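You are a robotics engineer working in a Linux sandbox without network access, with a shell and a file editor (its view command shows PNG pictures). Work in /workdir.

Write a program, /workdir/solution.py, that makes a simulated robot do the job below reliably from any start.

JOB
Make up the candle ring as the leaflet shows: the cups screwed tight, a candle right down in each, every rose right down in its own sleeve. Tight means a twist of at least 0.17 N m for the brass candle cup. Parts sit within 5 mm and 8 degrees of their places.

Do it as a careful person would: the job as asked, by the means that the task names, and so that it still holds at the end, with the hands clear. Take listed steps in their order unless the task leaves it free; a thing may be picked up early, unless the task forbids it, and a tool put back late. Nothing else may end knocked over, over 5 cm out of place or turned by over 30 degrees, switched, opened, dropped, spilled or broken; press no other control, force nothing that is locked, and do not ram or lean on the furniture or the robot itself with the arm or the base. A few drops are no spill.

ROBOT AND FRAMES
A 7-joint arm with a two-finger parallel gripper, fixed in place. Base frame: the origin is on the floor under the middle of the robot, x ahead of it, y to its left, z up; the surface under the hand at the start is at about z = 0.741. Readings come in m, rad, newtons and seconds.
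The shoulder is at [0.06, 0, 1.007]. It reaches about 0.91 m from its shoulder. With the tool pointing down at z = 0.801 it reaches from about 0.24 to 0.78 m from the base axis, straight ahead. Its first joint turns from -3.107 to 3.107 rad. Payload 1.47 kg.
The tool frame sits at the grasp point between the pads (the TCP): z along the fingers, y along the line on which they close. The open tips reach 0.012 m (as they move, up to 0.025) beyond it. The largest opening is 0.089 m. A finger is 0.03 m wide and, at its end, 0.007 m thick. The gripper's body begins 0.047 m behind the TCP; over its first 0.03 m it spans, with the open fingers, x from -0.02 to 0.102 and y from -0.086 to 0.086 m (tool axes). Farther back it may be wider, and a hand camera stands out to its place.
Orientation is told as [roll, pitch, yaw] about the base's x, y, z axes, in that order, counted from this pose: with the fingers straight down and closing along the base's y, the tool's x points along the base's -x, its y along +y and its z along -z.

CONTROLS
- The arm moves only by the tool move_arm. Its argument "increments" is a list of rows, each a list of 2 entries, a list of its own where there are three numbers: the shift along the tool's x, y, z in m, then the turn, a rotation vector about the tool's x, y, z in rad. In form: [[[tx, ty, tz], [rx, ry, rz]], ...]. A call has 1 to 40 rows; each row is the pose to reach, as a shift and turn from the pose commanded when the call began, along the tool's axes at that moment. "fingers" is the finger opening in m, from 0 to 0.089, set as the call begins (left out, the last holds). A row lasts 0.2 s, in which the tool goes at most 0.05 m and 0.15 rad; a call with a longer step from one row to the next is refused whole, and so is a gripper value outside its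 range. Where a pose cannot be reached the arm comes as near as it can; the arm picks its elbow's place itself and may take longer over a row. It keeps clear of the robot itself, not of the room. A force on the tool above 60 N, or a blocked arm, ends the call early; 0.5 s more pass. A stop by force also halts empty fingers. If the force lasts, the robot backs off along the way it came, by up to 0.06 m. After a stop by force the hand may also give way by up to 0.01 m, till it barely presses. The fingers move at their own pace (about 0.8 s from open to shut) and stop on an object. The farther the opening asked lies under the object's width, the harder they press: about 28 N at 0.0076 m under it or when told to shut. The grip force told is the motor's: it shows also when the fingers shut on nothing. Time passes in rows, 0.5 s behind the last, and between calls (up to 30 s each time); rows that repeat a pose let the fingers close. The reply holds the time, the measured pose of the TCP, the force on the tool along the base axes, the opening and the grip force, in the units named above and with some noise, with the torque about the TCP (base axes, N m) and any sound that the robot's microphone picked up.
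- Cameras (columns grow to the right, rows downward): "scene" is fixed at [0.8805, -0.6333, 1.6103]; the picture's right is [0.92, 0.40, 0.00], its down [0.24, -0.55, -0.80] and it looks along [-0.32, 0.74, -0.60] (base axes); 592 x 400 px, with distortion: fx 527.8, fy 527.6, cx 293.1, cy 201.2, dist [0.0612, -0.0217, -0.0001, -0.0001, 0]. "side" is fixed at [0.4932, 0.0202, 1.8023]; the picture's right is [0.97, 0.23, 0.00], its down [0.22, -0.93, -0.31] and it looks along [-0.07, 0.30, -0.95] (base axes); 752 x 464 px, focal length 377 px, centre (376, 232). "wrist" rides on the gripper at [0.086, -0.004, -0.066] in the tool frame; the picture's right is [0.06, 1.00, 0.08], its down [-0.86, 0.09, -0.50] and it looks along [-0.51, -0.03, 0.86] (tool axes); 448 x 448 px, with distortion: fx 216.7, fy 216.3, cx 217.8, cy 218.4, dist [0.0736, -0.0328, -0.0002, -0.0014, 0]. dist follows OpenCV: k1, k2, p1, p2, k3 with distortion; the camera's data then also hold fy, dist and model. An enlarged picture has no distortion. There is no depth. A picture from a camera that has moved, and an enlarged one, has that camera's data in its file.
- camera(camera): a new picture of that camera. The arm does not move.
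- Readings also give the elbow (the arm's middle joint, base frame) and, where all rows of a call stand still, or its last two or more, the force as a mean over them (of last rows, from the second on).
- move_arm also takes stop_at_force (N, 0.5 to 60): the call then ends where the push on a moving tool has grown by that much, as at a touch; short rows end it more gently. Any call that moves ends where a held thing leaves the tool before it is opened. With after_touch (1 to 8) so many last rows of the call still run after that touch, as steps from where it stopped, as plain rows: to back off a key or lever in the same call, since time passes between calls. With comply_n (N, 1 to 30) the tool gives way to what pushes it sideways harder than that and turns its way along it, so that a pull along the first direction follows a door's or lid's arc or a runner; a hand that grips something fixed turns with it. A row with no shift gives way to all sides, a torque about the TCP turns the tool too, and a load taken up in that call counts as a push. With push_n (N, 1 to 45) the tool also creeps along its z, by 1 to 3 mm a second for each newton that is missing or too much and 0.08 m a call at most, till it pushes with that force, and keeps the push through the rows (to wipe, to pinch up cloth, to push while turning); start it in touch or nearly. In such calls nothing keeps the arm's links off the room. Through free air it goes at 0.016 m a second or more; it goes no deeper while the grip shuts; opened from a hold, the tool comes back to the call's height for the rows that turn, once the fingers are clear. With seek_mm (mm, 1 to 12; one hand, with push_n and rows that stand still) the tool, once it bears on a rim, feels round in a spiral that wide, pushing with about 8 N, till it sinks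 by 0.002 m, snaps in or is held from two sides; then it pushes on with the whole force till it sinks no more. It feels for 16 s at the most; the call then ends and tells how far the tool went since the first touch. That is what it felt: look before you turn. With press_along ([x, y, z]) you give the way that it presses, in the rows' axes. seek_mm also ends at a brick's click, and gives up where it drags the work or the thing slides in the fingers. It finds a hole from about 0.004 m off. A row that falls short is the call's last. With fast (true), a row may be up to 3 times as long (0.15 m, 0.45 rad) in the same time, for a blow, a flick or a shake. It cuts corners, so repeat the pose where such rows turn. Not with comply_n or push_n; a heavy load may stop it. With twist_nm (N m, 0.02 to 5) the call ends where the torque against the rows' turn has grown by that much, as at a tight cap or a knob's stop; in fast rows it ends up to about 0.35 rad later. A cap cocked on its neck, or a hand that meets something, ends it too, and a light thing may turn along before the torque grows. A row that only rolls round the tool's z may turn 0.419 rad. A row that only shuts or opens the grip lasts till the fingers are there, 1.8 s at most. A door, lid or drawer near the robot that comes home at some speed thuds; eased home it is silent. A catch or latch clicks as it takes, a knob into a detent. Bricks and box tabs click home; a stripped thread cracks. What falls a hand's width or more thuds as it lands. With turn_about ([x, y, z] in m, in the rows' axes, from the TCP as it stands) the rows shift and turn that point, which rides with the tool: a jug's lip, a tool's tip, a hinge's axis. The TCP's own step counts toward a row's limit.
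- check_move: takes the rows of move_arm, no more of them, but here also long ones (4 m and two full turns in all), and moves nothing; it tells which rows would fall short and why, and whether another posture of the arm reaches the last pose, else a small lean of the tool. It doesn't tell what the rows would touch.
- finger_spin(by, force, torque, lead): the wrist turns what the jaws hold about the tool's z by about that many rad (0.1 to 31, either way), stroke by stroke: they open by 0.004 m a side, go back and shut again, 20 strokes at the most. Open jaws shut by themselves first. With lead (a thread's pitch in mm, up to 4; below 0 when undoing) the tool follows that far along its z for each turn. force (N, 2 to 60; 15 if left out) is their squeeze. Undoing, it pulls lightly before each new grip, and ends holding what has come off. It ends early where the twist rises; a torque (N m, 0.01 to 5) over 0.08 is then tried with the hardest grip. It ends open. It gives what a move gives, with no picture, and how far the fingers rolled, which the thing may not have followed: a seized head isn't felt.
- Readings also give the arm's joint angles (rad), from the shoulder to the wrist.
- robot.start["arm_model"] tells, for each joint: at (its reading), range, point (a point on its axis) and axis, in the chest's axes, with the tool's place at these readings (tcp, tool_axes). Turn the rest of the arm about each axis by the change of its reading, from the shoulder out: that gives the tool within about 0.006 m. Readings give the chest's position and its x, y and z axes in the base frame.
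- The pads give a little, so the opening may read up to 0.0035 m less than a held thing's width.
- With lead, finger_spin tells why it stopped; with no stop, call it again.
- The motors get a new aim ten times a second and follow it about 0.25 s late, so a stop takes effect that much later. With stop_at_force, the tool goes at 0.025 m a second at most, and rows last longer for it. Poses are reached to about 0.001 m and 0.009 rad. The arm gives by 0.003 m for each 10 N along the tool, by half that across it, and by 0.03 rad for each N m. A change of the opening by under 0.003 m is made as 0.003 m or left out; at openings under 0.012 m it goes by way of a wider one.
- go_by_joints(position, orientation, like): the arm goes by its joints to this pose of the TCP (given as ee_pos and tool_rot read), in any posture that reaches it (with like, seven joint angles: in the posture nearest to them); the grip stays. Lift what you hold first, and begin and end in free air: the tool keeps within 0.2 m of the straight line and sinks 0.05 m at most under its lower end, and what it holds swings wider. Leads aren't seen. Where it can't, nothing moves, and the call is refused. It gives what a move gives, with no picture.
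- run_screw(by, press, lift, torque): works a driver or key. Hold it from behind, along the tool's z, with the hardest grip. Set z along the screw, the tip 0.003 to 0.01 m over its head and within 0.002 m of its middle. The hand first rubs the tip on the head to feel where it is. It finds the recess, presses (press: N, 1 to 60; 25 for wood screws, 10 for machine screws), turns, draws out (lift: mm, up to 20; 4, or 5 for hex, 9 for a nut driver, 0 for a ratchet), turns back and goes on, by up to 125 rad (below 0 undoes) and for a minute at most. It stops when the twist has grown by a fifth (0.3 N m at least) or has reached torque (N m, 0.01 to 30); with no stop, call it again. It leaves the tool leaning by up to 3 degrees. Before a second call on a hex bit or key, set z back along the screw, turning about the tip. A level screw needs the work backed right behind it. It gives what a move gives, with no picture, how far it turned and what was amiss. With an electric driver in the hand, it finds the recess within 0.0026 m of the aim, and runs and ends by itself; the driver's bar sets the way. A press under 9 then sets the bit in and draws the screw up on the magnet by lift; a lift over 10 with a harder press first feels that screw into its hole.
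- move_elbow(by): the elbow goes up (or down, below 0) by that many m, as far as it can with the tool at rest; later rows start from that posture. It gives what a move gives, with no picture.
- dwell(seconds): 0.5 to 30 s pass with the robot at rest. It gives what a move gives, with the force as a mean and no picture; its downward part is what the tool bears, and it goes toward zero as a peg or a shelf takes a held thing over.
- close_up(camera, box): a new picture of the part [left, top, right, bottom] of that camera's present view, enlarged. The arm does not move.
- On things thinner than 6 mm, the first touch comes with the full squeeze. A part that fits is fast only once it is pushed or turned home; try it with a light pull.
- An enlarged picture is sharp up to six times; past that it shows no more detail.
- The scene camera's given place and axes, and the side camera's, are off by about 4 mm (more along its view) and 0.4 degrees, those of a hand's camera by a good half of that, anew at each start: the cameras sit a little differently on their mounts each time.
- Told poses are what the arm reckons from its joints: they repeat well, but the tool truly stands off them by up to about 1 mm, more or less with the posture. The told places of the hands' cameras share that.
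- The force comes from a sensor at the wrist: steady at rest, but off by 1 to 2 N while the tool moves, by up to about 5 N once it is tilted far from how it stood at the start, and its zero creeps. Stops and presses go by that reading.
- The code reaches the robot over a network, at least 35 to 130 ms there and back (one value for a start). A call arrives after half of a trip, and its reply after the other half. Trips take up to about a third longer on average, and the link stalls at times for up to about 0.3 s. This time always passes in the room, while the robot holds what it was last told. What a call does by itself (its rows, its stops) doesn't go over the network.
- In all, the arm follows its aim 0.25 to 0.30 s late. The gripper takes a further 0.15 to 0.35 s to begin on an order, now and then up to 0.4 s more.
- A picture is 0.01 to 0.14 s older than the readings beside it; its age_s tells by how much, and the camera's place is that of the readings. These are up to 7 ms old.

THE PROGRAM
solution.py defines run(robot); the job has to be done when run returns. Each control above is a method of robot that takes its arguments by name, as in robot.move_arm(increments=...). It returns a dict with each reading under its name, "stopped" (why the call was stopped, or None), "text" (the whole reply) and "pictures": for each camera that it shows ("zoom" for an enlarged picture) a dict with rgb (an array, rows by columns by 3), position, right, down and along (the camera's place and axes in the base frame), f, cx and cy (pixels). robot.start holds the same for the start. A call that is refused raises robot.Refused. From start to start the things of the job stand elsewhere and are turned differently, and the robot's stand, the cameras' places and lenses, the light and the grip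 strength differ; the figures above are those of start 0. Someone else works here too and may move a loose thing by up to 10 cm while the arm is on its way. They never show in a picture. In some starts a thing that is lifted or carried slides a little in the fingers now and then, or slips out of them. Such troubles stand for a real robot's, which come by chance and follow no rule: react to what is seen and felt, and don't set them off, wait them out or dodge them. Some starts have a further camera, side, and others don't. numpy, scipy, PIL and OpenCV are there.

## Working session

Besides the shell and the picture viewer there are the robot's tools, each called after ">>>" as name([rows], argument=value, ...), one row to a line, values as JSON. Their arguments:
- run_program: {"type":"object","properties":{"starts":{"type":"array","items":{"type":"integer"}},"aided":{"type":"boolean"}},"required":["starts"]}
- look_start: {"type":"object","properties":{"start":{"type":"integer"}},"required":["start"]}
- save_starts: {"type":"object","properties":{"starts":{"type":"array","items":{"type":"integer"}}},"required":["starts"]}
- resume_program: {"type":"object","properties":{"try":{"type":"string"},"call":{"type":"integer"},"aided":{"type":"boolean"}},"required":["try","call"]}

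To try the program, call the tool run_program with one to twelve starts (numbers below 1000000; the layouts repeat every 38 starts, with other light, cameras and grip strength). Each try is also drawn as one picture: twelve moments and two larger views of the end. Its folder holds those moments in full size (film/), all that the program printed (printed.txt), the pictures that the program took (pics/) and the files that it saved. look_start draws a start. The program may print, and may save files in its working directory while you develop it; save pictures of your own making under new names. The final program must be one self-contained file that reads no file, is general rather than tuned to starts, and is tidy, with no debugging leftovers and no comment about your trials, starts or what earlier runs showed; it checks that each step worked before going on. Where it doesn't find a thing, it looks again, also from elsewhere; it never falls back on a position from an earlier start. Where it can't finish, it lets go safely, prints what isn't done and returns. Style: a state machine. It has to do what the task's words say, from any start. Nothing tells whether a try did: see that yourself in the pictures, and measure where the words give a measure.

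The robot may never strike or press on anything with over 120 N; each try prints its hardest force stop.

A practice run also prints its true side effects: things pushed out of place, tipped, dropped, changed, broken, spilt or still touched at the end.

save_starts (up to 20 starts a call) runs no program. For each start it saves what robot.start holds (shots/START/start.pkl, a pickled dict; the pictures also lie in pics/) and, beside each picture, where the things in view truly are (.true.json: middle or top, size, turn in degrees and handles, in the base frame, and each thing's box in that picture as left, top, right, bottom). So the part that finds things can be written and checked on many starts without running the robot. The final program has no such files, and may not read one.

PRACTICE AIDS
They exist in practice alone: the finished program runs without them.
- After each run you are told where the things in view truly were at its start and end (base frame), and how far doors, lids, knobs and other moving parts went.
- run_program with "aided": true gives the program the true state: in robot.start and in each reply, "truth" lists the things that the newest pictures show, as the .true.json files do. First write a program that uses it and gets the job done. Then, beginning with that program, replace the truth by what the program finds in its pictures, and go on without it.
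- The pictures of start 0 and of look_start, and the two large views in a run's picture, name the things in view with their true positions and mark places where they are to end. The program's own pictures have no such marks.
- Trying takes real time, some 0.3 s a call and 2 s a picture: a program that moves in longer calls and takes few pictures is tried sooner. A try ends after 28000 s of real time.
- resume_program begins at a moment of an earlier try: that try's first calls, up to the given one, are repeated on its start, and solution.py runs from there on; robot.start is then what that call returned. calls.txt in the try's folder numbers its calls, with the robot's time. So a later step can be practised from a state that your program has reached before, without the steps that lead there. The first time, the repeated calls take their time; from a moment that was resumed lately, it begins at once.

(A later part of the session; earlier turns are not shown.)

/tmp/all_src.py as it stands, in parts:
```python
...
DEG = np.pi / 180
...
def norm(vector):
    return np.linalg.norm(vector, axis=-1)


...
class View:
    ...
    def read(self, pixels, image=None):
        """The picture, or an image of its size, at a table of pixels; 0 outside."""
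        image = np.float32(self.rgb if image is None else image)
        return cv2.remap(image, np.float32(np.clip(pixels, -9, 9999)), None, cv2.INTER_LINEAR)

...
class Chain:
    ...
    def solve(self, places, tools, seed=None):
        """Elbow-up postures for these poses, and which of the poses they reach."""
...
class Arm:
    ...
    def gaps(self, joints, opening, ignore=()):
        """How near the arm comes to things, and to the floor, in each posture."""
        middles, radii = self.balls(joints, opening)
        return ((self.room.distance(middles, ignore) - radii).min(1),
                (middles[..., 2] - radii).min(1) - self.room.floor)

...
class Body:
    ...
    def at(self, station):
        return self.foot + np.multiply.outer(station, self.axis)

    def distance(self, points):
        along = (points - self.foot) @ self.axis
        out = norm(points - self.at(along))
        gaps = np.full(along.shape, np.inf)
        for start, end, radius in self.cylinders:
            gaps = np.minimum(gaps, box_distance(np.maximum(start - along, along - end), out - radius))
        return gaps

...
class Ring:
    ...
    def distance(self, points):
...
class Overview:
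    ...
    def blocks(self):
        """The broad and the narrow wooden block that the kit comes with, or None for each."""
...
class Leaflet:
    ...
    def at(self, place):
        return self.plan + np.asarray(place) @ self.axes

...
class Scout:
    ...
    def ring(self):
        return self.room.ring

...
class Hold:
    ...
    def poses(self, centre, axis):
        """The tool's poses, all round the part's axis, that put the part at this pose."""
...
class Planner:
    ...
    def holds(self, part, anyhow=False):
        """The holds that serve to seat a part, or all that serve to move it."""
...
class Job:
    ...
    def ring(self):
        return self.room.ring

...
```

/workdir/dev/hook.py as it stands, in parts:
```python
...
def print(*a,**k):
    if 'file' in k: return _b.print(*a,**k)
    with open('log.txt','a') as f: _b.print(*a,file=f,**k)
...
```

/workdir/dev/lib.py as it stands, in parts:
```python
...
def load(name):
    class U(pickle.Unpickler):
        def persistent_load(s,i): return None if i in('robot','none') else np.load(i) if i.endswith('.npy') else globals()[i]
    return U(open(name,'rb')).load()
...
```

```bash
cd /workdir && cat src/30_outline.py src/60_room.py src/80_planner.py; cat dev/lib.py dev/ed.py dev/l.sh dev/r.sh
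```

```text
# ---------------------------------------------------------------- round bodies in pictures

def box_distance(*oversteps):
    """The signed distance to a box, given by how much a point oversteps each pair of faces."""
    return np.sqrt(np.sum(np.maximum(oversteps, 0) ** 2, 0)) + np.minimum(np.max(oversteps, 0), 0)


class Body:
    """A stack of cylinders on one axis: rows of start, end and radius, counted from the foot.

    Its edges in a picture are its rims (rows of station and radius) and the flanks of its
    cones (rows of a station and radius for either end).
    """

    def __init__(self, foot, axis, cylinders, rims=(), cones=()):
        self.foot, self.axis = np.array(foot, float), unit(axis)
        self.cylinders, self.rims = np.reshape(cylinders, (-1, 3)), np.reshape(rims, (-1, 2))
        self.cones = np.reshape(cones, (-1, 2, 2))

    def at(self, station):
        return self.foot + np.multiply.outer(station, self.axis)

    def distance(self, points):
        along = (points - self.foot) @ self.axis
        out = norm(points - self.at(along))
        gaps = np.full(along.shape, np.inf)
        for start, end, radius in self.cylinders:
            gaps = np.minimum(gaps, box_distance(np.maximum(start - along, along - end), out - radius))
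        return gaps

    def outline(self, eye):
        """Points on the body's edges as seen from the eye, and the edges' directions."""
        toward = eye - self.at((eye - self.foot) @ self.axis)
        front, side = unit(toward), unit(np.cross(self.axis, toward))
        points, tangents = [], []
        for start, end in self.cones:
            stations, radii = np.linspace(start, end, 12)[1:-1].T
            near = min(radii.mean() / norm(toward), 1.0)
            for sign in (-1, 1):
                points.append(self.at(stations) + np.outer(radii, near * front + sign * np.sqrt(1 - near ** 2) * side))
                tangents.append(unit(np.gradient(points[-1], axis=0)))
        spokes = heading(round_about(36))[:, :2] @ [front, side]
        for station, radius in self.rims:
            points.append(self.at(station) + radius * spokes)
            tangents.append(np.cross(self.axis, spokes))
        return np.vstack(points), np.vstack(tangents)

    def image(self, view):
        """The image in which the body's edges are looked for."""
        return np.float32(view.rgb) / 120

    def hides(self, points, eye):
        steps = np.linspace(0.03, 0.25, 32)[:, None, None] ** 2
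        return (self.distance(points + steps * unit(eye - points)) < -0.0002).any(0)


def edge_slopes(view, image, pixels, normals, width):
    """How sharply an image changes across edges through these pixels."""
    change = view.read(pixels + width * normals, image) - view.read(pixels - width * normals, image)
    return norm(change.reshape(*pixels.shape[:2], -1))


class Sighting:
    """The edges that one view shows of a body, which may seem to have slipped across the view."""

    def __init__(self, view, body, slip=0.0):
        self.view, self.image = view, body.image(view)
        points, tangents = body.outline(view.eye)
        self.scale = view.focal / max(view.depth(points).mean(), 0.02)
        self.seen = view.shows(points[None])[0] & ~body.hides(points, view.eye)
        self.pixels = view.project(points[self.seen])
        along = unit(view.project((points + 1e-4 * tangents)[self.seen]) - self.pixels)
        self.normals = along[:, ::-1] * [1, -1]
        self.pixels += slip * self.scale

    def moved(self, body, slip):
        """How far out the edge points would lie for another pose of the body."""
        pixels = self.view.project(body.outline(self.view.eye)[0][self.seen])
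        return np.sum(((pixels - self.pixels) / self.scale + slip) * self.normals, 1)

    def blurred(self, width):
        return cv2.GaussianBlur(self.image, (0, 0), 0.7 * width)

    def best_slip(self, span):
        """The slip, by up to this span, that lays the outline on edges."""
        step = max(span / 20, 0.0004) * self.scale
        shifts = lattice(np.zeros(3), span * self.scale, step)[..., :2].reshape(-1, 1, 2)
        image, pixels = self.blurred(step), self.pixels + shifts
        slopes = (edge_slopes(self.view, image, pixels, self.normals, step)
                  - edge_slopes(self.view, image, pixels, self.normals[:, ::-1] * [1, -1], step))
        slips = shifts[:, 0] / self.scale
        return slips[np.argmax(np.tanh(slopes / 0.2).mean(1) * (1 - 0.1 * norm(slips / span) ** 2))]

    def trace(self, span):
        """How far out the nearest clear edge lies at each point, and its weight."""
        offsets = np.linspace(-1, 1, 61) * max(span * self.scale, 1.5)
        width = max(1.0, 0.0002 * self.scale)
        pixels = self.pixels + offsets[:, None, None] * self.normals
        slopes = edge_slopes(self.view, self.blurred(width), pixels, self.normals, width)
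        slopes = ndimage.gaussian_filter1d(slopes, 0.5 / (offsets[1] - offsets[0]), axis=0, mode="nearest")
        crests = np.pad((slopes[1:-1] > slopes[:-2]) & (slopes[1:-1] >= slopes[2:]), ((1, 1), (0, 0)))
        weights = np.tanh(slopes / 0.15) * crests
        best = (weights * np.exp(-(offsets[:, None] / offsets[-1]) ** 2)).argmax(0)
        return offsets[best] / self.scale, weights[best, np.arange(len(best))]


def fit_edges(views, model, doubts, span, start=0.0):
    """Fits a model, which makes a body of some numbers, to edges at most the span off.

    The numbers are expected to be zero, give or take their doubts. Views from different
    postures may disagree a little. Gives the numbers and the share of the outline found.
    """
    count = len(doubts)
    numbers = np.zeros(count) + start
    sightings = [s for s in (Sighting(view, model(numbers)) for view in views) if s.seen.sum() > 5]
    if not sightings:
        return numbers, 0.0
    numbers = np.concatenate([numbers] + [s.best_slip(span) for s in sightings])
    doubts = np.append(doubts, np.full(2 * len(sightings), 0.0007 if len(sightings) > 1 else 0.0001))
    for reach in (0.0016, 0.001, 0.0007):
        slips = numbers[count:].reshape(-1, 2)
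        renewed = [Sighting(s.view, model(numbers[:count]), slip) for s, slip in zip(sightings, slips)]
        sightings = [new if new.seen.any() else old for new, old in zip(renewed, sightings)]
        offsets, weights = map(np.concatenate, zip(*(s.trace(reach) for s in sightings)))

        def misses(guess):
            body = model(guess[:count])
            return np.concatenate([s.moved(body, slip) for s, slip in zip(sightings, guess[count:].reshape(-1, 2))]) - offsets

        def residuals(guess):
            scaled = misses(guess) / (reach / 3)
            return np.concatenate([weights * np.sign(scaled) * np.sqrt(np.log1p(scaled ** 2)), guess / doubts])

        numbers = least_squares(residuals, numbers, x_scale=np.maximum(doubts, 0.001), max_nfev=20).x
    return numbers[:count], np.mean((np.abs(misses(numbers)) < 0.0005) * (weights > 0.15))


# ---------------------------------------------------------------- the room

def fine_detail(view):
    """A view's local contrast at half size, with a fourth channel that is 1 where it is valid."""
    logs = np.log(cv2.pyrDown(np.float32(view.rgb)) + 15)
    valid = cv2.erode(view.unmasked[::2, ::2] * (logs.max(2) > 2.8), disc(2))
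    return np.dstack([np.tanh(6 * (logs - cv2.GaussianBlur(logs, (0, 0), 2.0))), np.float32(valid)])


def edge_points(view, others, table):
    """The edges of a view that stand above the table, found by sweeping a level plane through the others."""
    own, details = fine_detail(view), [fine_detail(other) for other in others]
    size = len(own)
    corners = view.middle + np.array([[-50, -50], [50, -50], [50, 50], [-50, 50]])
    nearness = np.arange(0.7, 10.0, 0.06)
    costs = np.empty((len(nearness), size, size), np.float32)
    for index, near in enumerate(nearness):
        plane = view.on_level(corners, view.eye[2] - 1 / near)
        total, count = 0.15, 0.5
        for other, detail in zip(others, details):
            warp = cv2.getPerspectiveTransform(np.float32(other.project(plane) / 2), np.float32(corners / 2))
            warped = cv2.warpPerspective(detail, warp, (size, size))
            unlike = cv2.blur(cv2.transform(cv2.absdiff(warped, own), np.array([[1, 1, 1, 0]]) / 3), (5, 5))
            total, count = total + np.minimum(unlike, 0.45) * warped[..., 3], count + warped[..., 3]
        costs[index] = total / count
    grey = cv2.pyrDown(view.rgb)
    rows, columns = np.nonzero((cv2.Canny(grey, 25, 50) > 0) * own[..., 3])
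    costs = costs[:, rows, columns]
    best = costs.argmin(0)
    rival = np.where(np.abs(np.arange(len(nearness))[:, None] - best) > 4, costs, 1.0).min(0)
    heights = view.eye[2] - 1 / nearness - table
    flat = costs[np.argsort(np.abs(heights))[:3]].min(0)
    sure = (costs.min(0) < np.minimum(0.8 * rival, 0.6 * flat)) & (heights[best] > 0.025)
    rays = view.ray(2 * np.column_stack([columns, rows])[sure])
    return view.eye - rays / rays[:, 2:] / nearness[best[sure], None]


def point_cloud(views, table):
    """The edge points on which several views agree."""
    clouds = [edge_points(view, sorted(views, key=lambda other: norm(other.eye - view.eye))[1:5], table)
              for view in views]
    points = np.vstack(clouds)
    votes = sum(np.isfinite(cKDTree(cloud).query(points, distance_upper_bound=0.008)[0]) for cloud in clouds)
    return crowded(points[votes >= 2])


def crowded(points):
    return points[cKDTree(points).query_ball_point(points, 0.02, return_length=True) >= 8]


def seen_through(view, palette, points):
    """Which of the points lie where a view shows nothing but the bare table."""
    blank = np.uint8(palette.bare(view.rgb)) * (cv2.Canny(view.rgb, 25, 50) == 0) * view.unmasked
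    return ndimage.map_coordinates(cv2.erode(blank, disc(12)), view.project(points).T[::-1], order=0) > 0


class Block:
    """An upright box, turned by an angle."""

    def __init__(self, centre, half, angle=0.0):
        self.centre, self.half, self.axes = np.array(centre), np.array(half), turn(UP * angle)

    def distance(self, points):
        return box_distance(*np.moveaxis(np.abs((points - self.centre) @ self.axes) - self.half, -1, 0))


class Room:
    """What the arm has to keep off. Until the table has been surveyed, the floor is set high."""

    CELL = 0.01

    def __init__(self, floor):
        self.floor = floor
        self.fixtures = [Block([0.0, 0.045, 0.37], [0.17, 0.175, 0.37]),
                         Body([-0.11, 0.175, 0.0], UP, [0.0, 1.6, 0.025])]
        self.ring, self.blocks, self.parts = None, [], []
        self.corner, self.field = None, None
        self.tabletop, self.spots = [], []

    def move_ring(self, shift, angle=0.0):
        """Moves the ring with its parts. A change of height holds for all that stands on the table."""
        ring, rise = self.ring, shift * UP
        for part in self.parts:
            carried = ring.centre + shift + turn(UP * angle) @ (part.centre - ring.centre)
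            part.put(carried if part.seated else part.centre + rise, part.axis)
        ring.centre, ring.bow = ring.centre + shift, ring.bow + angle
        self.floor = ring.table

    def set_clutter(self, points):
        """Takes these points for the tops of things that stand on the table."""
        self.corner = np.array([-0.5, -1.0, self.floor])
        cells = np.int32(np.round((points - self.corner) / self.CELL))
        tops = np.zeros((170, 220), np.float32)
        cells = cells[np.all((cells[:, :2] >= 0) & (cells[:, :2] < tops.shape), 1)]
        np.maximum.at(tops, tuple(cells[:, :2].T), cells[:, 2] + 1)
        filled = np.arange(65) < cv2.morphologyEx(tops, cv2.MORPH_CLOSE, disc(4))[..., None]
        self.field = np.float32(ndimage.distance_transform_edt(~filled) - 1.0) * self.CELL

    def distance(self, points, ignore=()):
        """How far the points are from the nearest thing, the floor and the ignored aside."""
        gaps = np.min([fixture.distance(points) for fixture in self.fixtures], 0)
        if self.field is not None:
            cells = np.moveaxis((points - self.corner) / self.CELL, -1, 0)
            gaps = np.minimum(gaps, ndimage.map_coordinates(self.field, cells, order=1, mode="nearest"))
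        for things, reach in ((self.parts, 0.15), (self.blocks + [self.ring], 0.25)):
            for thing in things:
                if thing is not None and thing not in ignore:
                    near = norm(points - thing.centre) < reach
                    gaps[near] = np.minimum(gaps[near], thing.distance(points[near]))
        return gaps


# ---------------------------------------------------------------- choosing grips

class Hold:
    """A way for a part to sit between the fingers: its centre and axis in the tool frame."""

    ROLLS = round_about(24)

    def __init__(self, part, station, width, bite, slant, cost):
        self.part, self.width, self.slant, self.cost = part, width, slant, cost
        self.axis = -np.array([np.sin(slant), 0.0, np.cos(slant)])
        aside = -np.clip(np.sin(2 * slant), -0.8, 0.8) * (part.BITES[0] - bite)
        pinch = np.array([aside, 0.0, finger_reach(width) - bite * min(part.tall, 1.0)])
        self.centre = pinch + self.axis * (part.CENTRE - station) * part.tall

    def held(self, place, tool):
        """The part as it stands when the tool has this pose."""
        return self.part.posed(place + tool @ self.centre, tool @ self.axis)

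    def note(self, part, place, tool):
        self.centre, self.axis = (part.centre - place) @ tool, part.axis @ tool

    def hull(self):
        part, spokes = self.part.posed(self.centre, self.axis), heading(round_about(8))[:, :2] @ across(self.axis)
        return np.vstack([part.at(station) + radius * spokes for start, end, radius in part.cylinders
                          for station in np.linspace(start, end, 3)])

    def fits(self, lens):
        """Whether the shut hand touches the part with its pads alone."""
        balls = hand_balls(self.width + 0.002, lens)
        return np.all(self.part.posed(self.centre, self.axis).distance(balls[:, :3]) > balls[:, 3] + 0.0003)

    def poses(self, centre, axis):
        """The tool's poses, all round the part's axis, that put the part at this pose."""
        def frame(along, side):
            return np.stack(np.broadcast_arrays(along, side, np.cross(along, side)), -1)

        own = frame(self.axis, unit([0.0, 1.0, 0.0] - self.axis * self.axis[1]))
        tools = frame(axis, heading(self.ROLLS)[:, :2] @ across(axis)) @ own.T
        return centre - tools @ self.centre, tools


Stance = namedtuple("Stance", "cost hold place tool posture opening")


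class Planner:
    """Chooses how the hand takes a part and how it puts it down."""

    def __init__(self, arm):
        self.arm, self.room = arm, arm.room
        self.shunned = []

    def holds(self, part, anyhow=False):
        """The holds that serve to seat a part, or all that serve to move it."""
        slants, price = (range(-180, 180, 15), 0.0) if anyhow else (part.SLANTS, part.SLANT_COST)
        holds = [Hold(part, station, width * part.wide, bite, slant * DEG,
                      cost + 0.3 * shallow + price * abs(slant - slants[0]))
                 for station, width, cost in (part.GRIPS if anyhow else part.GRIPS[:1])
                 for shallow, bite in enumerate(part.BITES) for slant in slants]
        return [hold for hold in holds if hold.fits(self.arm.lens[0])]

    def stances(self, holds, pose):
        """The free and reachable stances of the hand about a part in this pose, the best first."""
        arm, found = self.arm, []
        if not holds:
            return found
        places, tools = map(np.concatenate, zip(*(hold.poses(pose.centre, pose.axis) for hold in holds)))
        owners = np.repeat(holds, len(Hold.ROLLS))
        above = tools[:, 2, 2] < -0.4
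        places, tools, owners = places[above], tools[above], owners[above]
        if not above.any():
            return found
        postures, reached = arm.chain.solve(places, tools)
        reached &= arm.chain.solve(places + HOVER * UP, tools, postures)[1]
        dislike = 0.4 * arm.effort(postures) + ramp(postures[:, 3], 0.9, 0.5) + ramp(np.abs(postures[:, 6]), 2.7, 3.1)
        dislike += 2.0 * ramp(between(tools[:, :, 2], -UP), 30 * DEG, 66 * DEG) ** 2
        sight = np.linspace(pose.foot, places + tools @ arm.lens[0], 8) + 0.6 * HOVER * UP
        dislike += ramp(self.room.distance(sight, [holds[0].part]).min(0), 0.005, -0.005)
        for failed in self.shunned:
            alike = ramp(between(tools[:, :, 0], failed.tool[:, 0]), 1.0, 0.0)
            dislike += 2.0 * alike * (norm(places - failed.place) < 0.04)
        for hold in holds:
            own = np.flatnonzero(reached & (owners == hold))
            if len(own) == 0:
                continue
            low = arm.gaps(postures[own], hold.width, [hold.part])[1]
            least = 0.0 if hold is arm.load else 0.002
            for play, extra in ((0.02, 0.0), (0.009, 0.4)):
                gaps, floors = arm.gaps(postures[own], hold.width + play, [hold.part])
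                costs = hold.cost + extra + 2.5 * ramp(gaps, 0.014, 0.0) ** 2 + dislike[own]
                found += [Stance(cost, hold, places[k], tools[k], postures[k], hold.width + play)
                          for k, cost, free in zip(own, costs, np.min([gaps, floors, low], 0) > least) if free]
        return sorted(found, key=lambda stance: stance.cost)

    def for_both(self, holds, part, goal):
        """The stances for taking a part whose holds also serve to put it at the goal's pose."""
        takes = self.stances(holds, part)
        puts = self.stances(list({take.hold: None for take in takes}), goal)
        later = {put.hold: put.cost - put.hold.cost for put in reversed(puts)}
        takes = [take._replace(cost=take.cost + later[take.hold]) for take in takes if take.hold in later]
        return sorted(takes, key=lambda take: take.cost)

    def parkings(self, part):
        """Poses on the bare table from which a part is easy to take, the best first."""
        room, shoulder = self.room, self.arm.chain.shoulder
        spots = np.reshape([at_height(spot, room.floor + 0.02) for spot in room.spots], (-1, 3))
        space = room.distance(spots, [part])
        costs = ramp(space, 0.12, 0.03) + 3 * np.abs(norm((spots - shoulder)[:, :2]) - 0.48) + norm(spots - part.centre)
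        chosen = []
        for index in np.argsort(costs):
            if space[index] > 0.035 and len(chosen) < 3 and all(norm(spots[index] - spot) > 0.08 for spot in chosen):
                chosen.append(spots[index])
        for tilt, spot in itertools.product(np.array(part.TILTS) * DEG, chosen):
            poses = [part.laid(spot, np.cos(tilt) * UP + np.sin(tilt) * way) for way in heading(round_about(8 if tilt else 1))]
            yield from sorted(poses, key=lambda pose: min([s.cost for s in self.stances(self.holds(part), pose)], default=np.inf))

    def detour(self, part):
        """Stances for taking an awkwardly lying part and a handier pose for it, or None."""
        holds = list({take.hold: None for take in self.stances(self.holds(part, True), part)})
        for pose in self.parkings(part) if holds else ():
            stances = self.for_both(holds, part, pose)
            if stances:
                return stances, pose
        return None
import glob, pickle, sys, os, json, time
src=''.join(open(f).read() for f in sorted(glob.glob('/workdir/src/*.py')))
open('/tmp/all_src.py','w').write(src)
exec(compile(src,'/tmp/all_src.py','exec'))
from PIL import Image
np.set_printoptions(precision=4,suppress=True,linewidth=170,legacy='1.25')
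def revive(v):
    if isinstance(v,dict) and v.get('isview'):
        o=View.__new__(View); o.__dict__.update(v); return o
    if isinstance(v,list): return [revive(x) for x in v]
    if isinstance(v,dict): return {k:revive(x) for k,x in v.items()}
    return v
def data(s):
    return revive(pickle.load(open(sorted(glob.glob(f'/workdir/runs/*_start{s}/data.pkl'))[-1],'rb')))
def show(tiles,cols,size=None,out='/workdir/v/m.png'):
    T=[]
    for t in tiles:
        t=np.clip(t,0,255).astype('uint8')
        if t.ndim==2: t=np.dstack([t]*3)
        if size: t=cv2.resize(t,(size,int(size*t.shape[0]/t.shape[1])),interpolation=cv2.INTER_AREA)
        T.append(t)
    h=max(t.shape[0] for t in T); w=max(t.shape[1] for t in T)
    M=np.zeros((h*((len(T)+cols-1)//cols),w*cols,3),'uint8')
    for k,t in enumerate(T): M[k//cols*h:k//cols*h+t.shape[0],k%cols*w:k%cols*w+t.shape[1]]=t
    Image.fromarray(M).save(out)
def truth(s):
    th={}
    for f in glob.glob(f'/workdir/shots/{s}/pics/*.true.json'):
        for t in json.load(open(f))['things']: th[(t['name'],tuple(t['centre']))]=t
    return list(th.values())
def draw(v,body,im=None,col=(255,0,0),cover=None):
    im=v.rgb.copy() if im is None else im
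    for p in Sighting(v,body).pixels: cv2.circle(im,np.int32(p*16),16,col,-1,shift=4)
    return im
def setup(s):
    D=data(s); ring=Ring.__new__(Ring); ring.__dict__.update(D['ring']); pal=Palette([1,1,1]); pal.__dict__.update(D['palette'])
    return D,ring,pal
SS=(2,3,4,5,7,8,9,10,12,13)
def load(name):
    class U(pickle.Unpickler):
        def persistent_load(s,i): return None if i in('robot','none') else np.load(i) if i.endswith('.npy') else globals()[i]
    return U(open(name,'rb')).load()
def pics(run,fix=np.zeros(6)):
    out={}
    for f in sorted(glob.glob(run+'/pics/*zoom.png')):
        j=json.load(open(f[:-4]+'.json')); j['rgb']=np.array(Image.open(f).convert('RGB')); out[int(os.path.basename(f).split('_')[0])]=View(j,fix)
    return out
def crop(v,p,half,px=200,body=None):
    u,w=v.axes[:,0],v.axes[:,1]; d=unit(p-v.eye); u=unit(u-d*(u@d)); w=np.cross(d,u)
    g=lattice(p,half,2*half/px,u,w); im=np.ascontiguousarray(v.sample(g).astype('uint8'))
    if body is not None:
        r=v.ray(Sighting(v,body).pixels); q=v.eye+r*(norm(p-v.eye)/(r@d))[:,None]-p
        for a in np.c_[q@u,q@w]/(2*half/px)+px/2: cv2.circle(im,np.int32(a*16),10,(255,0,0),-1,shift=4)
    return im
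def fresh(o,f=None):
    r=getattr(o,'ring',None) or load(sorted(glob.glob(os.path.dirname(f)+'/../st/*pick*'))[0]).room.ring
    p=type(o)(o.name,r,o.palette,o.centre); p.foot,p.axis=o.foot,o.axis; p.gripped=getattr(o,'gripped',False); p.seated=o.seated
    return p
def sub(f,a,b):
    f='/workdir/src/'+[x for x in __import__('os').listdir('/workdir/src') if x.startswith(str(f))][0]
    s=open(f).read(); assert s.count(a)==1,(f,s.count(a),a[:60]); open(f,'w').write(s.replace(a,b))
def cut(f,a,z,b):
    """replace from a up to (not including) z"""
    f='/workdir/src/'+[x for x in __import__('os').listdir('/workdir/src') if x.startswith(str(f))][0]
    s=open(f).read(); assert s.count(a)==1,(f,s.count(a),a[:60]); i=s.index(a); k=s.index(z,i+1) if z else len(s); open(f,'w').write(s[:i]+b+s[k:])
#!/bin/bash
# l.sh run [from line]: compact log
grep -v -e 'ring \[' -e 'ring motion (array(\[ *-\?0.\(00[0-9]\)\? *, *-\?0.\(00[0-9]\)\? *, ' -e ' plan ' -e ' icons ' -e ' turned ' /workdir/runs/$1/log.txt | awk '/ pick /{p=1} p||!/seen .* (0\.9[0-9]*|1\.0) \[/' | grep -v -e ' recover ' | sed 's/ degrees from the bow//; s/ the / /; s/  */ /g; s/twists .* \([0-9]* [0-9]* idle\)/twists \1/' | cut -c1-130 | tail -n +${2:-1}
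#!/bin/bash
# r.sh run from to
awk -v a=$2 -v b=$3 '$1>=a && $1<=b && $2!="close_up"' /workdir/runs/$1/replies.txt | sed "s/'press_along': \[[^]]*\], //; s/'//g; s/move_arm //; s/0\.0, /0,/g; s/, /,/g; s/stopped in row \([0-9]*\): the force on the tool changed.*/TOUCH/" | cut -c1-${4:-260}
```

```bash
cd /workdir && sed -n 294,372p src/50_parts.py; cat dev/spy.py dev/hook.py dev/drop.py; cat src/65_leaflet.py | head -50
```

```text
    def measure_in_hand(self, view, tool):
        axes = turn(np.outer(np.linspace(-0.4, 0.4, 41), np.cross(self.axis, tool[:, 1]))) @ self.axis
        guess = axes[np.argmax(self.stem_scores([view], axes) - norm(axes - self.axis) ** 2)]
        return self.refine([view], [0.001, 0.001, 0.001, 0.05, 0.02, 0.05], 0.012, tool, guess)


def vote(views, points, images):
    """The mean that the views' images have where they show these tables of points."""
    total, count = 0.0, 0.5
    for view, image in zip(views, images):
        shown = np.all([view.shows(table) for table in points], 0)
        total = total + shown * np.min([view.sample(table, image) for table in points], 0)
        count = count + shown
    return np.float32(total / count)


class Overview:
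    """What a sweep of pictures shows on the table."""

    STEP = 0.003

    def __init__(self, views, ring, palette):
        self.views, self.ring, self.palette = views, ring, palette
        self.grid = lattice(at_height(ring.centre, ring.table), 0.66, self.STEP)

    def images(self, colour):
        return [colour(cv2.GaussianBlur(np.float32(view.rgb), (0, 0), 0.7)) for view in self.views]

    def ring_motion(self, seated):
        """The shift and turn that bring the ring's seats to where they, or the parts in them, show."""
        ring = self.ring
        shifts, angles = lattice(0.0, 0.15, 0.002), np.arange(-50, 51) * DEG
        scores = np.zeros((len(angles), *shifts.shape[:2]))
        for seat in np.append(Ring.SLEEVES, Ring.STUDS):
            point, colour, radius = ring.seat(seat), self.palette.pale, 0.008
            if seat in Ring.STUDS:
                point, colour = ring.seat(seat, Stud.REST + Stud.CENTRE), self.palette.yellow
            for part in seated:
                if not isinstance(part, Candle) and norm((part.centre - point)[:2]) < 0.01:
                    point, colour, radius = part.centre, part.colour, 0.018
            votes = vote(self.views, [self.grid + (point[2] - self.grid[..., 2:]) * UP], self.images(colour))
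            votes = band_mean(votes ** 2, 0, radius * ring.wide / self.STEP)
            for score, angle in zip(scores, angles):
                cells = (shifts + ring.centre + turn(UP * angle) @ (point - ring.centre) - self.grid[0, 0]) / self.STEP
                score += cv2.remap(votes, np.float32(cells[..., :2]), None, cv2.INTER_LINEAR).clip(0) ** 0.5 / 9
        if scores.max() < 0.3:
            return None
        best, row, column = np.unravel_index(scores.argmax(), scores.shape)
        return shifts[row, column], angles[best]

    def bare_spots(self, corners):
        """Places with nothing on the table round about, within the outline of these points."""
        bare = vote(self.views, [self.grid], self.images(self.palette.bare))
        spots = self.grid[::8, ::8][band_mean(bare > 0.5, 0, 0.045 / self.STEP)[::8, ::8] > 0.9]
        return spots[Delaunay(corners[:, :2]).find_simplex(spots[:, :2]) >= 0]

    def blocks(self):
        """The broad and the narrow wooden block that the kit comes with, or None for each."""
        ring, found = self.ring, []
        height = 0.0285 * ring.tall
        wood = vote(self.views, [self.grid + height * UP, self.grid], self.images(self.palette.wood))
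        wood = ramp(wood, 0.1, 0.5) * (ring.plate().distance(self.grid) > 0.001)
        for half in np.array([[0.104, 0.067], [0.104, 0.027]]) * ring.wide:
            best, most = None, 0.6
            for angle in np.arange(0, 180, 1.5) * DEG:
                gaps = Block(np.zeros(3), [*half, height], angle).distance(lattice(0.0, 0.17, self.STEP))
                inside, about = gaps < 0, (gaps > 0) & (gaps < 0.012)
                score = cv2.filter2D(wood, -1, inside / inside.sum() - about / about.sum())
                if score.max() > most:
                    centre = self.grid[np.unravel_index(score.argmax(), score.shape)]
                    best, most = Block(centre, [*half, height], angle), score.max()
            if best is not None:
                wood *= best.distance(self.grid) > 0.003
            found.append(best)
        return found

    def candles_in(self, block):
        """The candles that hide the block's holes."""


class Spy:
    """dev only: logs every reply"""
    def __init__(s, robot):
        s._r=robot; s.start=robot.start; s.Refused=robot.Refused; s._n=0; s._seen={}; s._t=open('truth.txt','w'); s._f=open('replies.txt','w')
    def __getattr__(s,name):
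        fn=getattr(s._r,name)
        def go(**k):
            try: r=fn(**k)
            except s.Refused as e:
                print('REFUSED',name,e,np.round(k.get('like',0),2),np.round(s.last.get('joint angles',0),2),file=s._f,flush=True); raise
            s._n+=1
            a={x:(np.round(y,4).tolist() if not isinstance(y,str) else y) for x,y in k.items() if x not in('increments','like','position','orientation','camera')}
            if 'increments' in k: a['rows']=(len(k['increments']),np.round(k['increments'][-1],4).tolist())
            t=' '.join(l.split(': ',1)[1] if l.startswith(('time_s','ee_pos','tool_rot','ft_force','torque','grip_')) else l[:200] for l in r['text'].split('\n') if not l.startswith(('chest','elbow','joints allow','joint angles','mean force'))).replace(', ',',') if name!='close_up' else ''
            print(s._n,name,a,t,file=s._f,flush=True)
            s.last=r
            if name=='close_up':
                for t in (r.get('truth') or []):
                    try:
                        c=np.array(t.get('centre',t.get('top'))); L=s._seen.setdefault(t['name'],[])
                        if not L or norm(np.array(L)-c).min()>0.003: L.append(c); print(s._n,t['name'],c,t.get('size'),t.get('turn',t.get('yaw_deg')),file=s._t,flush=True)
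                    except Exception as e: print('ERR',e,str(t)[:300],file=s._t,flush=True)
            return r
        return go

import pickle as _pk, os as _os, builtins as _b, traceback as _tb, time as _time, sys as _sys, glob as _glob
def print(*a,**k):
    if 'file' in k: return _b.print(*a,**k)
    with open('log.txt','a') as f: _b.print(*a,file=f,**k)
np.set_printoptions(precision=4,suppress=True,linewidth=170,legacy='1.25')
class _P(_pk.Pickler):
    def persistent_id(s,o):
        if isinstance(o,Spy): return 'robot'
        if isinstance(o,type) and globals().get(o.__name__) is o and o.__module__==Job.__module__: return o.__name__
        if isinstance(o,Overview) and not s.full: return 'none'
        if isinstance(o,np.ndarray) and o.size>2e6:
            n=_os.path.abspath('big%d.npy'%int(abs(float(o.sum()))*100))
            if not _os.path.exists(n): np.save(n,o)
            return n
def _dump(o,name,full=False):
    with open(name,'wb') as f: p=_P(f); p.full=full; p.dump(o)
def _load(name,robot=None):
    class U(_pk.Unpickler):
        def persistent_load(s,i): return robot if i=='robot' else None if i=='none' else np.load(i) if i.endswith('.npy') else globals()[i]
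    return U(open(name,'rb')).load()
def _watch(cls,name,spy,say=None):
    f=getattr(cls,name)
    def g(self,*a,**k):
        _dump((self,a,k),'w/%04d_%s_%s.pkl'%(spy._n,name,getattr(self,'name','').replace(' ','')),True)
        r=f(self,*a,**k)
        if say: say(self,r)
        return r
    setattr(cls,name,g)
def run(robot):
    spy=Spy(robot); _os.makedirs('w',exist_ok=True); _os.makedirs('st',exist_ok=True); t0=_time.time()
    for c in (Cup,Rose,Candle):
        _watch(c,'measure',spy,lambda s,r: (r>s.PLAIN or s.name!='cup') and print('   seen',spy._n,s.name,round(r,2),s.centre,s.axis.round(2)))
        _watch(c,'measure_in_hand',spy); _watch(c,"shows_in",spy,lambda s,r: r or print("   NOT SHOWN",spy._n,s.name))
    _watch(Overview,'blocks',spy); _watch(Scout,'follow_ring',spy)
    try:
        if _os.path.exists('/workdir/dev/resume.txt'):
            name=open('/workdir/dev/resume.txt').read().split()[0]; job=_load(name,spy)
            n,st=_os.path.basename(name)[:-4].split('_',1); spy._n=int(n); state=getattr(job,st)
            if not hasattr(job.arm,'camera'): job.arm.camera=_pk.load(open('/workdir/shots/%s/start.pkl'%name.split('start')[-1].split('/')[0],'rb'))['pictures']['wrist']
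            for p in job.room.parts+([job.arm.load.part] if job.arm.load else []):
                q=type(p)(p.name,p.ring,p.palette,p.centre); p.cylinders,p.rims,p.cones=q.cylinders,q.rims,q.cones
        else: job=Job(spy); state=job.find_ring
        while state is not None:
            _dump(job,'st/%04d_%s.pkl'%(spy._n,state.__name__))
            if state.__name__ in('pick','survey','finish','recover','lay_down','review'): print('[%d %s %.0fs]'%(spy._n,state.__name__,_time.time()-t0),job.step,*(['slant %.0f cost %.2f'%(job.stances[0].hold.slant/DEG,job.stances[0].cost)] if state.__name__=='pick' else []))
            state=job.enter(state)
    except Exception: print(_tb.format_exc()); _b.print('CRASH')

_choose=Job.choose
def _drop(self):
    if not hasattr(self,'drops'):
        self.drops=list(DROPS)
    if not self.drops: return _choose(self)
    name,where,tilt=self.drops.pop(0); arm=self.arm; ring=self.ring
    self.step=[s for s in self.steps if s.name==name][0]; self.parking=None
    plans=[self.planner.stances(self.planner.holds(p),p) for p in self.room.parts if p.name==name]
    if any(plans):
        self.stances=min(filter(None,plans),key=lambda s:s[0].cost)
        self.pick()
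        if where=='table': p=next(self.planner.parkings(self.held)).centre; p=at_height(p,ring.table+0.02)
        elif where=='middle': p=ring.centre+0.01*UP
        else: p=ring.seat(where*DEG)+0.02*UP
        for k in range(8):
            ax=np.cos(tilt*DEG)*UP+np.sin(tilt*DEG)*heading(k*0.8)
            pose=self.held.posed(p+ax*self.held.CENTRE*ring.tall+(0.01*k)*UP,ax); S=self.planner.stances([arm.load],pose)
            if S: break
        arm.line(self.hover(S).place)
        print('drop',name,where,self.held.foot); arm.load=None; arm.fingers(0.06); arm.line(arm.place+0.1*UP); self.stance=None
    return self.choose if self.drops else self.survey
_drop.__name__='choose'; Job.choose=_drop


# ---------------------------------------------------------------- the leaflet

class Leaflet:
    """A leaning board with two rows of four panels.

    The first panel shows the bare ring, the next five each add the part whose icon is in
    their corner, and the last two show the result, at last as a plan with the bow downmost.
    Places on it are told from the plan's middle, in columns and in drops from the first ring.
    """

    ICONS = [(-1.64, -1.57), (-0.64, -1.57), (0.36, -1.57), (-2.64, -0.5), (-1.64, -0.5)]
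    HUES = {"yellow": (-95, -38), "pink": (-20, 42), "purple": (45, 105)}

    def __init__(self, views, cloud, ring):
        middle, self.normal = self.board(cloud[norm((cloud - ring.centre)[:, :2]) < 0.6])
        right = unit(np.cross(UP, self.normal))
        grid = lattice(middle, 0.36, 0.003, right, np.cross(right, self.normal))
        greys = [np.float32(view.rgb[..., 1]) + 1 for view in views]
        dark = vote(views, [grid], [ramp(grey / cv2.dilate(grey, disc(30)), 0.65, 0.45) for grey in greys])
        discs = band_mean(dark, 0, 13) - 0.7 * band_mean(dark, 15, 19)
        found = {}
        for first, plan in itertools.permutations(peaks(discs, 12, 0.2, 8), 2):
            drop, pitch = np.subtract(plan, first) / [1, 3]
            if 0.7 < pitch / 30 < 1.4 and 0.7 < drop / 39 < 1.4:
                result = min(int(plan[0] + 0.1 * drop), len(grid) - 1), int(plan[1] - pitch)
                found[discs[first] + discs[plan] + discs[result]] = grid[plan], pitch, drop
        if not found:
            raise Trouble("the leaflet's panels are not seen")
        self.plan, pitch, drop = found[max(found)]
        self.axes = np.array([pitch * (grid[0, 1] - grid[0, 0]), drop * (grid[1, 0] - grid[0, 0])])

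    @staticmethod
    def board(points):
        """The middle and the upward normal of the leaning plane with most of the points."""
        if len(points) < 500:
            raise Trouble("the leaflet is not seen")
        a, b, c = np.random.default_rng(0).choice(points, (3, 400))
        normals = unit(np.cross(b - a, c - a))
        near = np.abs(points @ normals.T - np.sum(a * normals, 1)) < 0.006
        points = points[near[:, np.argmax(near.sum(0) * (np.abs(np.abs(normals[:, 2]) - 0.5) < 0.4))]]
        points = points[np.argsort(norm(points - np.median(points, 0)))[:len(points) * 9 // 10]]
        normal = np.linalg.eigh(np.cov(points.T))[1][:, 0]
        return points.mean(0), normal * np.sign(normal[2])

    def at(self, place):
        return self.plan + np.asarray(place) @ self.axes

    def inks(self, view, place, half):
```

```bash
cd /workdir && dev/r.sh 023_start3 789 796 300; cat > /tmp/a.py <<'E'
exec(open('/workdir/dev/lib.py').read())
j=load('/workdir/runs/023_start3/st/0677_choose.pkl')
for p in j.room.parts: print(p.name,p.seated,p.centre,p.axis.round(2), round(p.bottom-j.ring.table,4))
for b in j.room.blocks: print(b.centre,b.half,b.axes[:,0])
print(j.ring.table,j.ring.wide,j.ring.tall)
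E
python /tmp/a.py; ls runs/023_start3/w | grep -i purple
```

```text
789 go_by_joints {} 1287.0 [0.4002,-0.4381,1.0286] [0.0,0.956,2.234] [1.0,0.3,-1.1] [-0.09,-0.02,-0.09] 0.089 0.1
791 go_by_joints {} 1289.2 [0.2728,-0.5128,1.0277] [0.0,0.962,1.965] [0.0,-0.3,-1.7] [-0.12,-0.08,0.04] 0.089 0.0
793 go_by_joints {} 1311.8 [0.2921,0.3445,0.8204] [-0.002,0.002,-1.042] [-0.2,0.1,-0.4] [-0.04,-0.02,0.0] 0.089 0.2
795 go_by_joints {} 1314.5 [0.4142,0.3448,0.8204] [-0.004,0.0,-2.094] [-0.4,-0.3,-0.5] [0.04,-0.05,0.0] 0.089 0.0
cup True [ 0.5275 -0.0879  0.7868] [0. 0. 1.] 0.0549
cup True [ 0.3593 -0.1299  0.7868] [0. 0. 1.] 0.0549
cup True [ 0.4798 -0.2546  0.7868] [0. 0. 1.] 0.0549
pink rose True [ 0.3996 -0.0745  0.8115] [0. 0. 1.] 0.048
candle False [ 0.4538 -0.4434  0.7924] [ 0. -0.  1.] 0.011
yellow rose False [0.644  0.1287 0.7327] [ 0.6 -0.8  0. ] 0.0018
yellow rose False [0.2928 0.249  0.7322] [-0.92  0.4   0.  ] 0.0014
purple rose False [0.3535 0.2372 0.7336] [-0.78 -0.62  0.03] 0.0024
pink rose True [ 0.3641 -0.1982  0.8115] [0. 0. 1.] 0.048
purple rose True [ 0.466  -0.0579  0.8115] [0. 0. 1.] 0.048
[0.4408 0.1417 0.7121] [0.1051 0.0677 0.0282] [0.0785 0.9969 0.    ]
[ 0.4558 -0.4433  0.7121] [0.1051 0.0273 0.0282] [0.3827 0.9239 0.    ]
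0.71202201346106 1.0109515212802311 0.9900000000000002
0154_measure_purplerose.pkl
0160_measure_purplerose.pkl
0654_shows_in_purplerose.pkl
0660_measure_in_hand_purplerose.pkl
0667_measure_in_hand_purplerose.pkl
0677_shows_in_purplerose.pkl
0726_measure_purplerose.pkl
0798_measure_purplerose.pkl
0888_measure_purplerose.pkl
0894_measure_purplerose.pkl
0960_measure_purplerose.pkl
0967_shows_in_purplerose.pkl
1034_measure_purplerose.pkl
1041_measure_purplerose.pkl
1125_measure_purplerose.pkl
1131_measure_purplerose.pkl
1219_measure_purplerose.pkl
1268_shows_in_purplerose.pkl
```

```bash
cd /workdir && cat dev/w.py; cat src/40_ring.py | sed -n 1,110p
```

```text
# w.py cols size files... : replay watched calls and draw
from lib import *
T=[]
for f in sys.argv[3:]:
    o,a,k=load(f); name=os.path.basename(f)[5:].rsplit('_',1)[0]
    p=fresh(o,f)
    r=getattr(p,name)(*a,**k); print(f.split('start')[-1][:-4],np.round(float(r),2),p.centre,p.axis.round(2))
    T+=[draw(v,p) for v in (a[0] if isinstance(a[0],list) else [a[0]])]
show(T,int(sys.argv[1]),int(sys.argv[2]))


# ---------------------------------------------------------------- colours and the ring

class Palette:
    """Tells colours apart by how they differ from the table's, whatever the light."""

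    def __init__(self, table_rgb):
        self.red, self.blue = self.ratios(np.asarray(table_rgb, float))
        self.light, self.wood_yellow = table_rgb[1], -0.1

    @staticmethod
    def ratios(rgb):
        logs = np.log(np.float32(rgb) + 6)
        return logs[..., 0] - logs[..., 1], logs[..., 2] - logs[..., 1]

    def tints(self, rgb):
        """How much redder and how much bluer than the table, against green."""
        red, blue = self.ratios(rgb)
        return red - self.red, blue - self.blue

    def green(self, rgb):
        red, blue = self.tints(rgb)
        return ramp(-red, 0.12, 0.24) * ramp(red + blue, 0.05, -0.1)

    def pale(self, rgb):
        """The pale green of the sleeves."""
        return ramp(-self.tints(rgb)[0], 0.06, 0.14) * ramp(rgb[..., 1] / self.light, 0.45, 0.75)

    def scarlet(self, rgb):
        red, blue = self.tints(rgb)
        return ramp(red, 0.5, 0.7) * ramp(blue, -0.1, 0.1)

    def pink(self, rgb):
        red, blue = self.tints(rgb)
        return ramp(red, 0.2, 0.35) * ramp(blue, -0.03, 0.08) * ramp(1.3 * red - blue, -0.05, 0.05)

    def purple(self, rgb):
        red, blue = self.tints(rgb)
        return ramp(red + blue, 0.35, 0.55) * ramp(red, -0.03, 0.05) * ramp(blue - 1.3 * red, -0.05, 0.05)

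    def yellow(self, rgb):
        """Yellow petals and brass alike."""
        red, blue = self.tints(rgb)
        return ramp(-blue - 1.3 * red - self.wood_yellow, 0.15, 0.3) * ramp(red, -0.04, 0.03) * ramp(-blue, 0.2, 0.35)

    def wood(self, rgb):
        red, blue = self.tints(rgb)
        return ramp(red, 0.09, 0.17) * ramp(-blue - 0.3 * red, -0.04, 0.02) * ramp(blue + 2.2 * red, -0.1, 0.0)

    def neutral(self, rgb):
        """Anything as little coloured as wax."""
        red, blue = self.tints(rgb)
        return ramp(np.abs(red), 0.3, 0.15) * ramp(np.abs(blue), 0.55, 0.3)

    def wax(self, rgb):
        return self.neutral(rgb) * ramp(rgb[..., 1] / self.light, 0.5, 0.75)

    def bare(self, rgb):
        red, blue = self.tints(rgb)
        return np.float32((np.abs(red) < 0.08) & (blue > -0.22) & (blue < 0.1))


def ramp(value, none, full):
    return np.clip((value - none) / (full - none), 0.0, 1.0)


def table_colour(view, centre):
    """The commonest light colour round about a point of the table."""
    grid = lattice(centre, 0.3, 0.006)
    colours = view.sample(grid)[view.shows(grid)]
    colours = colours[colours[:, 1] >= np.median(colours[:, 1])]
    tints = np.column_stack(Palette.ratios(colours))
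    crowd = cKDTree(tints).query_ball_point(tints, 0.025, return_length=True)
    return np.median(colours[crowd >= 0.8 * crowd.max()], 0)


def find_wreaths(view, level):
    """Places and radii of leafy rings about a dark middle, taken to lie at this level."""
    step = 0.004
    grid = lattice(view.on_level(view.middle, level), 0.55, step)
    table = table_colour(view, grid[len(grid) // 2, len(grid) // 2])
    rgb, shown = view.sample(grid), view.shows(grid)
    green = Palette(table).green(rgb) * shown
    dark = (rgb[..., 0] < 0.72 * table[0]) * shown * (1 - green)
    radii = np.arange(0.07, 0.17, 0.008) / step
    scores = np.array([band_mean(np.sqrt(band_mean(green, 0, 0.2 * r).clip(0)), 0.9 * r, 1.1 * r)
                       * band_mean(dark, 0, 0.6 * r) ** 3 for r in radii])
    return [(grid[cell], radii[scores[:, cell[0], cell[1]].argmax()] * step)
            for cell in peaks(scores.max(0), 25, 0.2, 2)]


class Ring:
    """The ring's pose and size. Its seats are told as angles from the bow."""

    SLEEVES = np.array([20, 100, 140, 220, 260, 340]) * DEG
    STUDS = np.array([60, 180, 300]) * DEG
    RADIUS = 0.099
    HEIGHT = 0.072

    def __init__(self, centre, radius, bow):
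        self.centre, self.radius, self.bow = np.array(centre, float), radius, bow
        self.tall = 1.0

    @property
    def wide(self):
        """The kit's widths, like its heights (tall), as a share of the catalogue's."""
        return self.radius / self.RADIUS

    @property
```

```bash
cd /workdir/dev && python w.py 3 400 ../runs/023_start3/w/0154_measure_purplerose.pkl ../runs/023_start3/w/0160_measure_purplerose.pkl
```

```text
3/w/0154_measure_purplerose 1.0 [0.6019 0.0656 0.7323] [-0.37  0.93  0.  ]
3/w/0160_measure_purplerose 1.0 [0.3535 0.2372 0.7334] [-0.78 -0.62  0.03]
```

View /workdir/v/m.png

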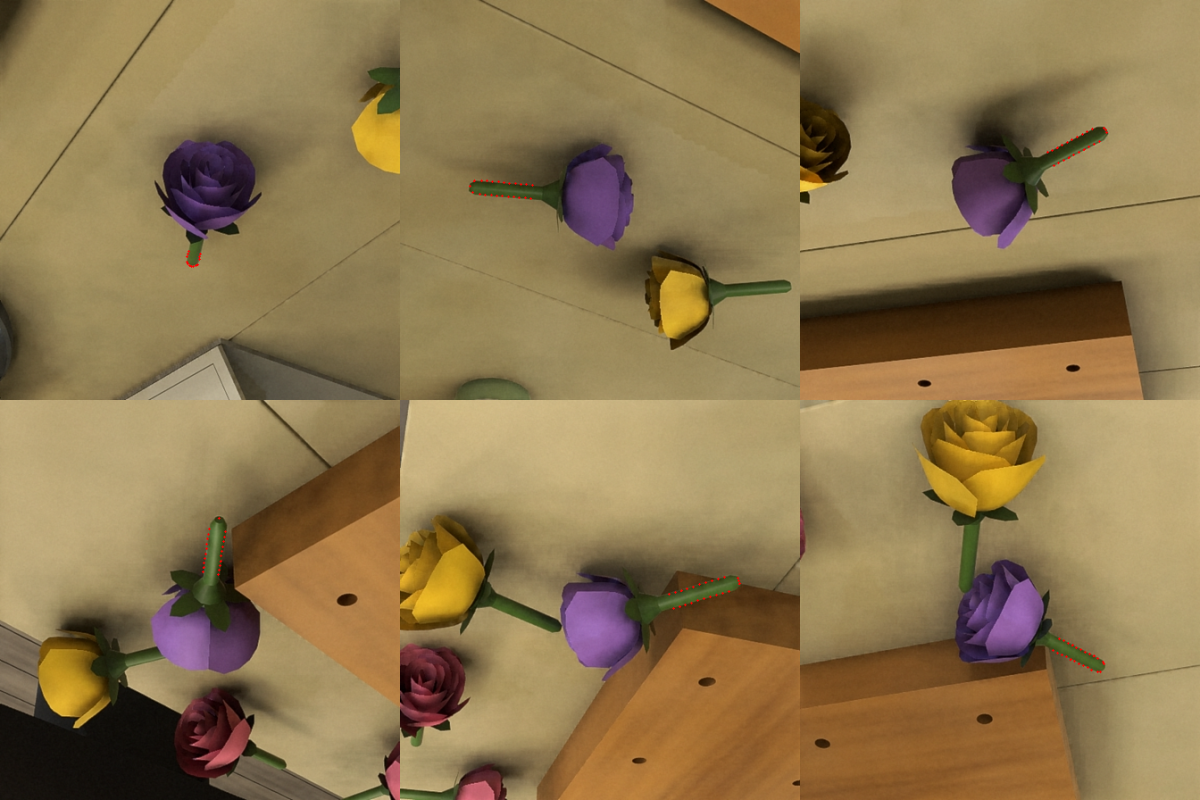

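```bash
cd /workdir && cat > /tmp/a.py <<'E'
exec(open('/workdir/dev/lib.py').read())
j=load('/workdir/runs/023_start3/st/0677_choose.pkl')
p=[p for p in j.room.parts if p.name=='purple rose' and not p.seated][0]
y=[q for q in j.room.parts if q.name=='yellow rose' and norm(q.centre-p.centre)<0.1][0]
print('head-block',j.room.blocks[0].distance(p.centre)-0.0186,'stem',j.room.blocks[0].distance(p.at(np.array([0,0.015,0.03]))))
arm=j.arm; pl=j.planner
for anyhow in (False,True):
  R=[]
  for h in pl.holds(p,anyhow):
    places,tools=h.poses(p.centre,p.axis); ok=tools[:,2,2]<-0.4
    if not ok.any(): continue
    q,r=arm.chain.solve(places[ok],tools[ok])
    if not r.any(): continue
    g,f=arm.gaps(q[r],h.width+0.009,[p]); g2,_=arm.gaps(q[r],h.width+0.009,[p,y]); g3,_=arm.gaps(q[r],h.width+0.009,[p,y]+j.room.blocks)
    k=np.minimum(g,f).argmax(); R.append((min(g[k],f[k]),g[k],f[k],np.minimum(g2,f).max(),np.minimum(g3,f).max(),h.width,h.slant/DEG,h.cost))
  print(np.array(sorted(R,reverse=True)[:8]))
print(len(j.room.spots))
E
python /tmp/a.py
```

```text
head-block 0.00817155095372394 stem [0.0183 0.0081 0.0111]
[[ 0.0005  0.0005  0.0047  0.0012  0.0125  0.0376 55.      1.85  ]
 [ 0.0002  0.0002  0.0042  0.001   0.012   0.0376 50.      1.6   ]
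 [-0.0004 -0.0004  0.0108  0.0029  0.0108  0.0376 35.      0.85  ]
 [-0.0005 -0.0005  0.0112 -0.0005  0.0112  0.0376 40.      1.1   ]
 [-0.0006 -0.0006  0.0115 -0.0006  0.0115  0.0376 45.      1.35  ]
 [-0.0006 -0.0006 -0.0001 -0.0006  0.0075  0.0376 55.      1.55  ]
 [-0.0033 -0.0033 -0.0007 -0.0023  0.0069  0.0376 50.      1.3   ]
 [-0.0036 -0.0036  0.0059 -0.0016  0.0059  0.0376 35.      0.55  ]]
[[   0.0011    0.0011    0.002     0.0011    0.0092    0.0376  -90.        0.6   ]
 [   0.0011    0.0011    0.002     0.0011    0.0172    0.0376   90.        0.6   ]
 [   0.0006    0.0006    0.0053    0.0006    0.0053    0.0376  -60.        0.6   ]
 [   0.0006    0.0006    0.0053    0.0006    0.0131    0.0376   60.        0.6   ]
 [  -0.0001   -0.0001    0.007    -0.0001    0.007     0.0376  -75.        0.6   ]
 [  -0.0001   -0.0001    0.007    -0.0001    0.0148    0.0376   75.        0.6   ]
 [  -0.0002   -0.0002    0.0002   -0.0002    0.0119    0.0051  105.        2.6   ]
 [  -0.0002   -0.0002    0.0002   -0.0002    0.0083    0.0051 -105.        2.6   ]]
90
```

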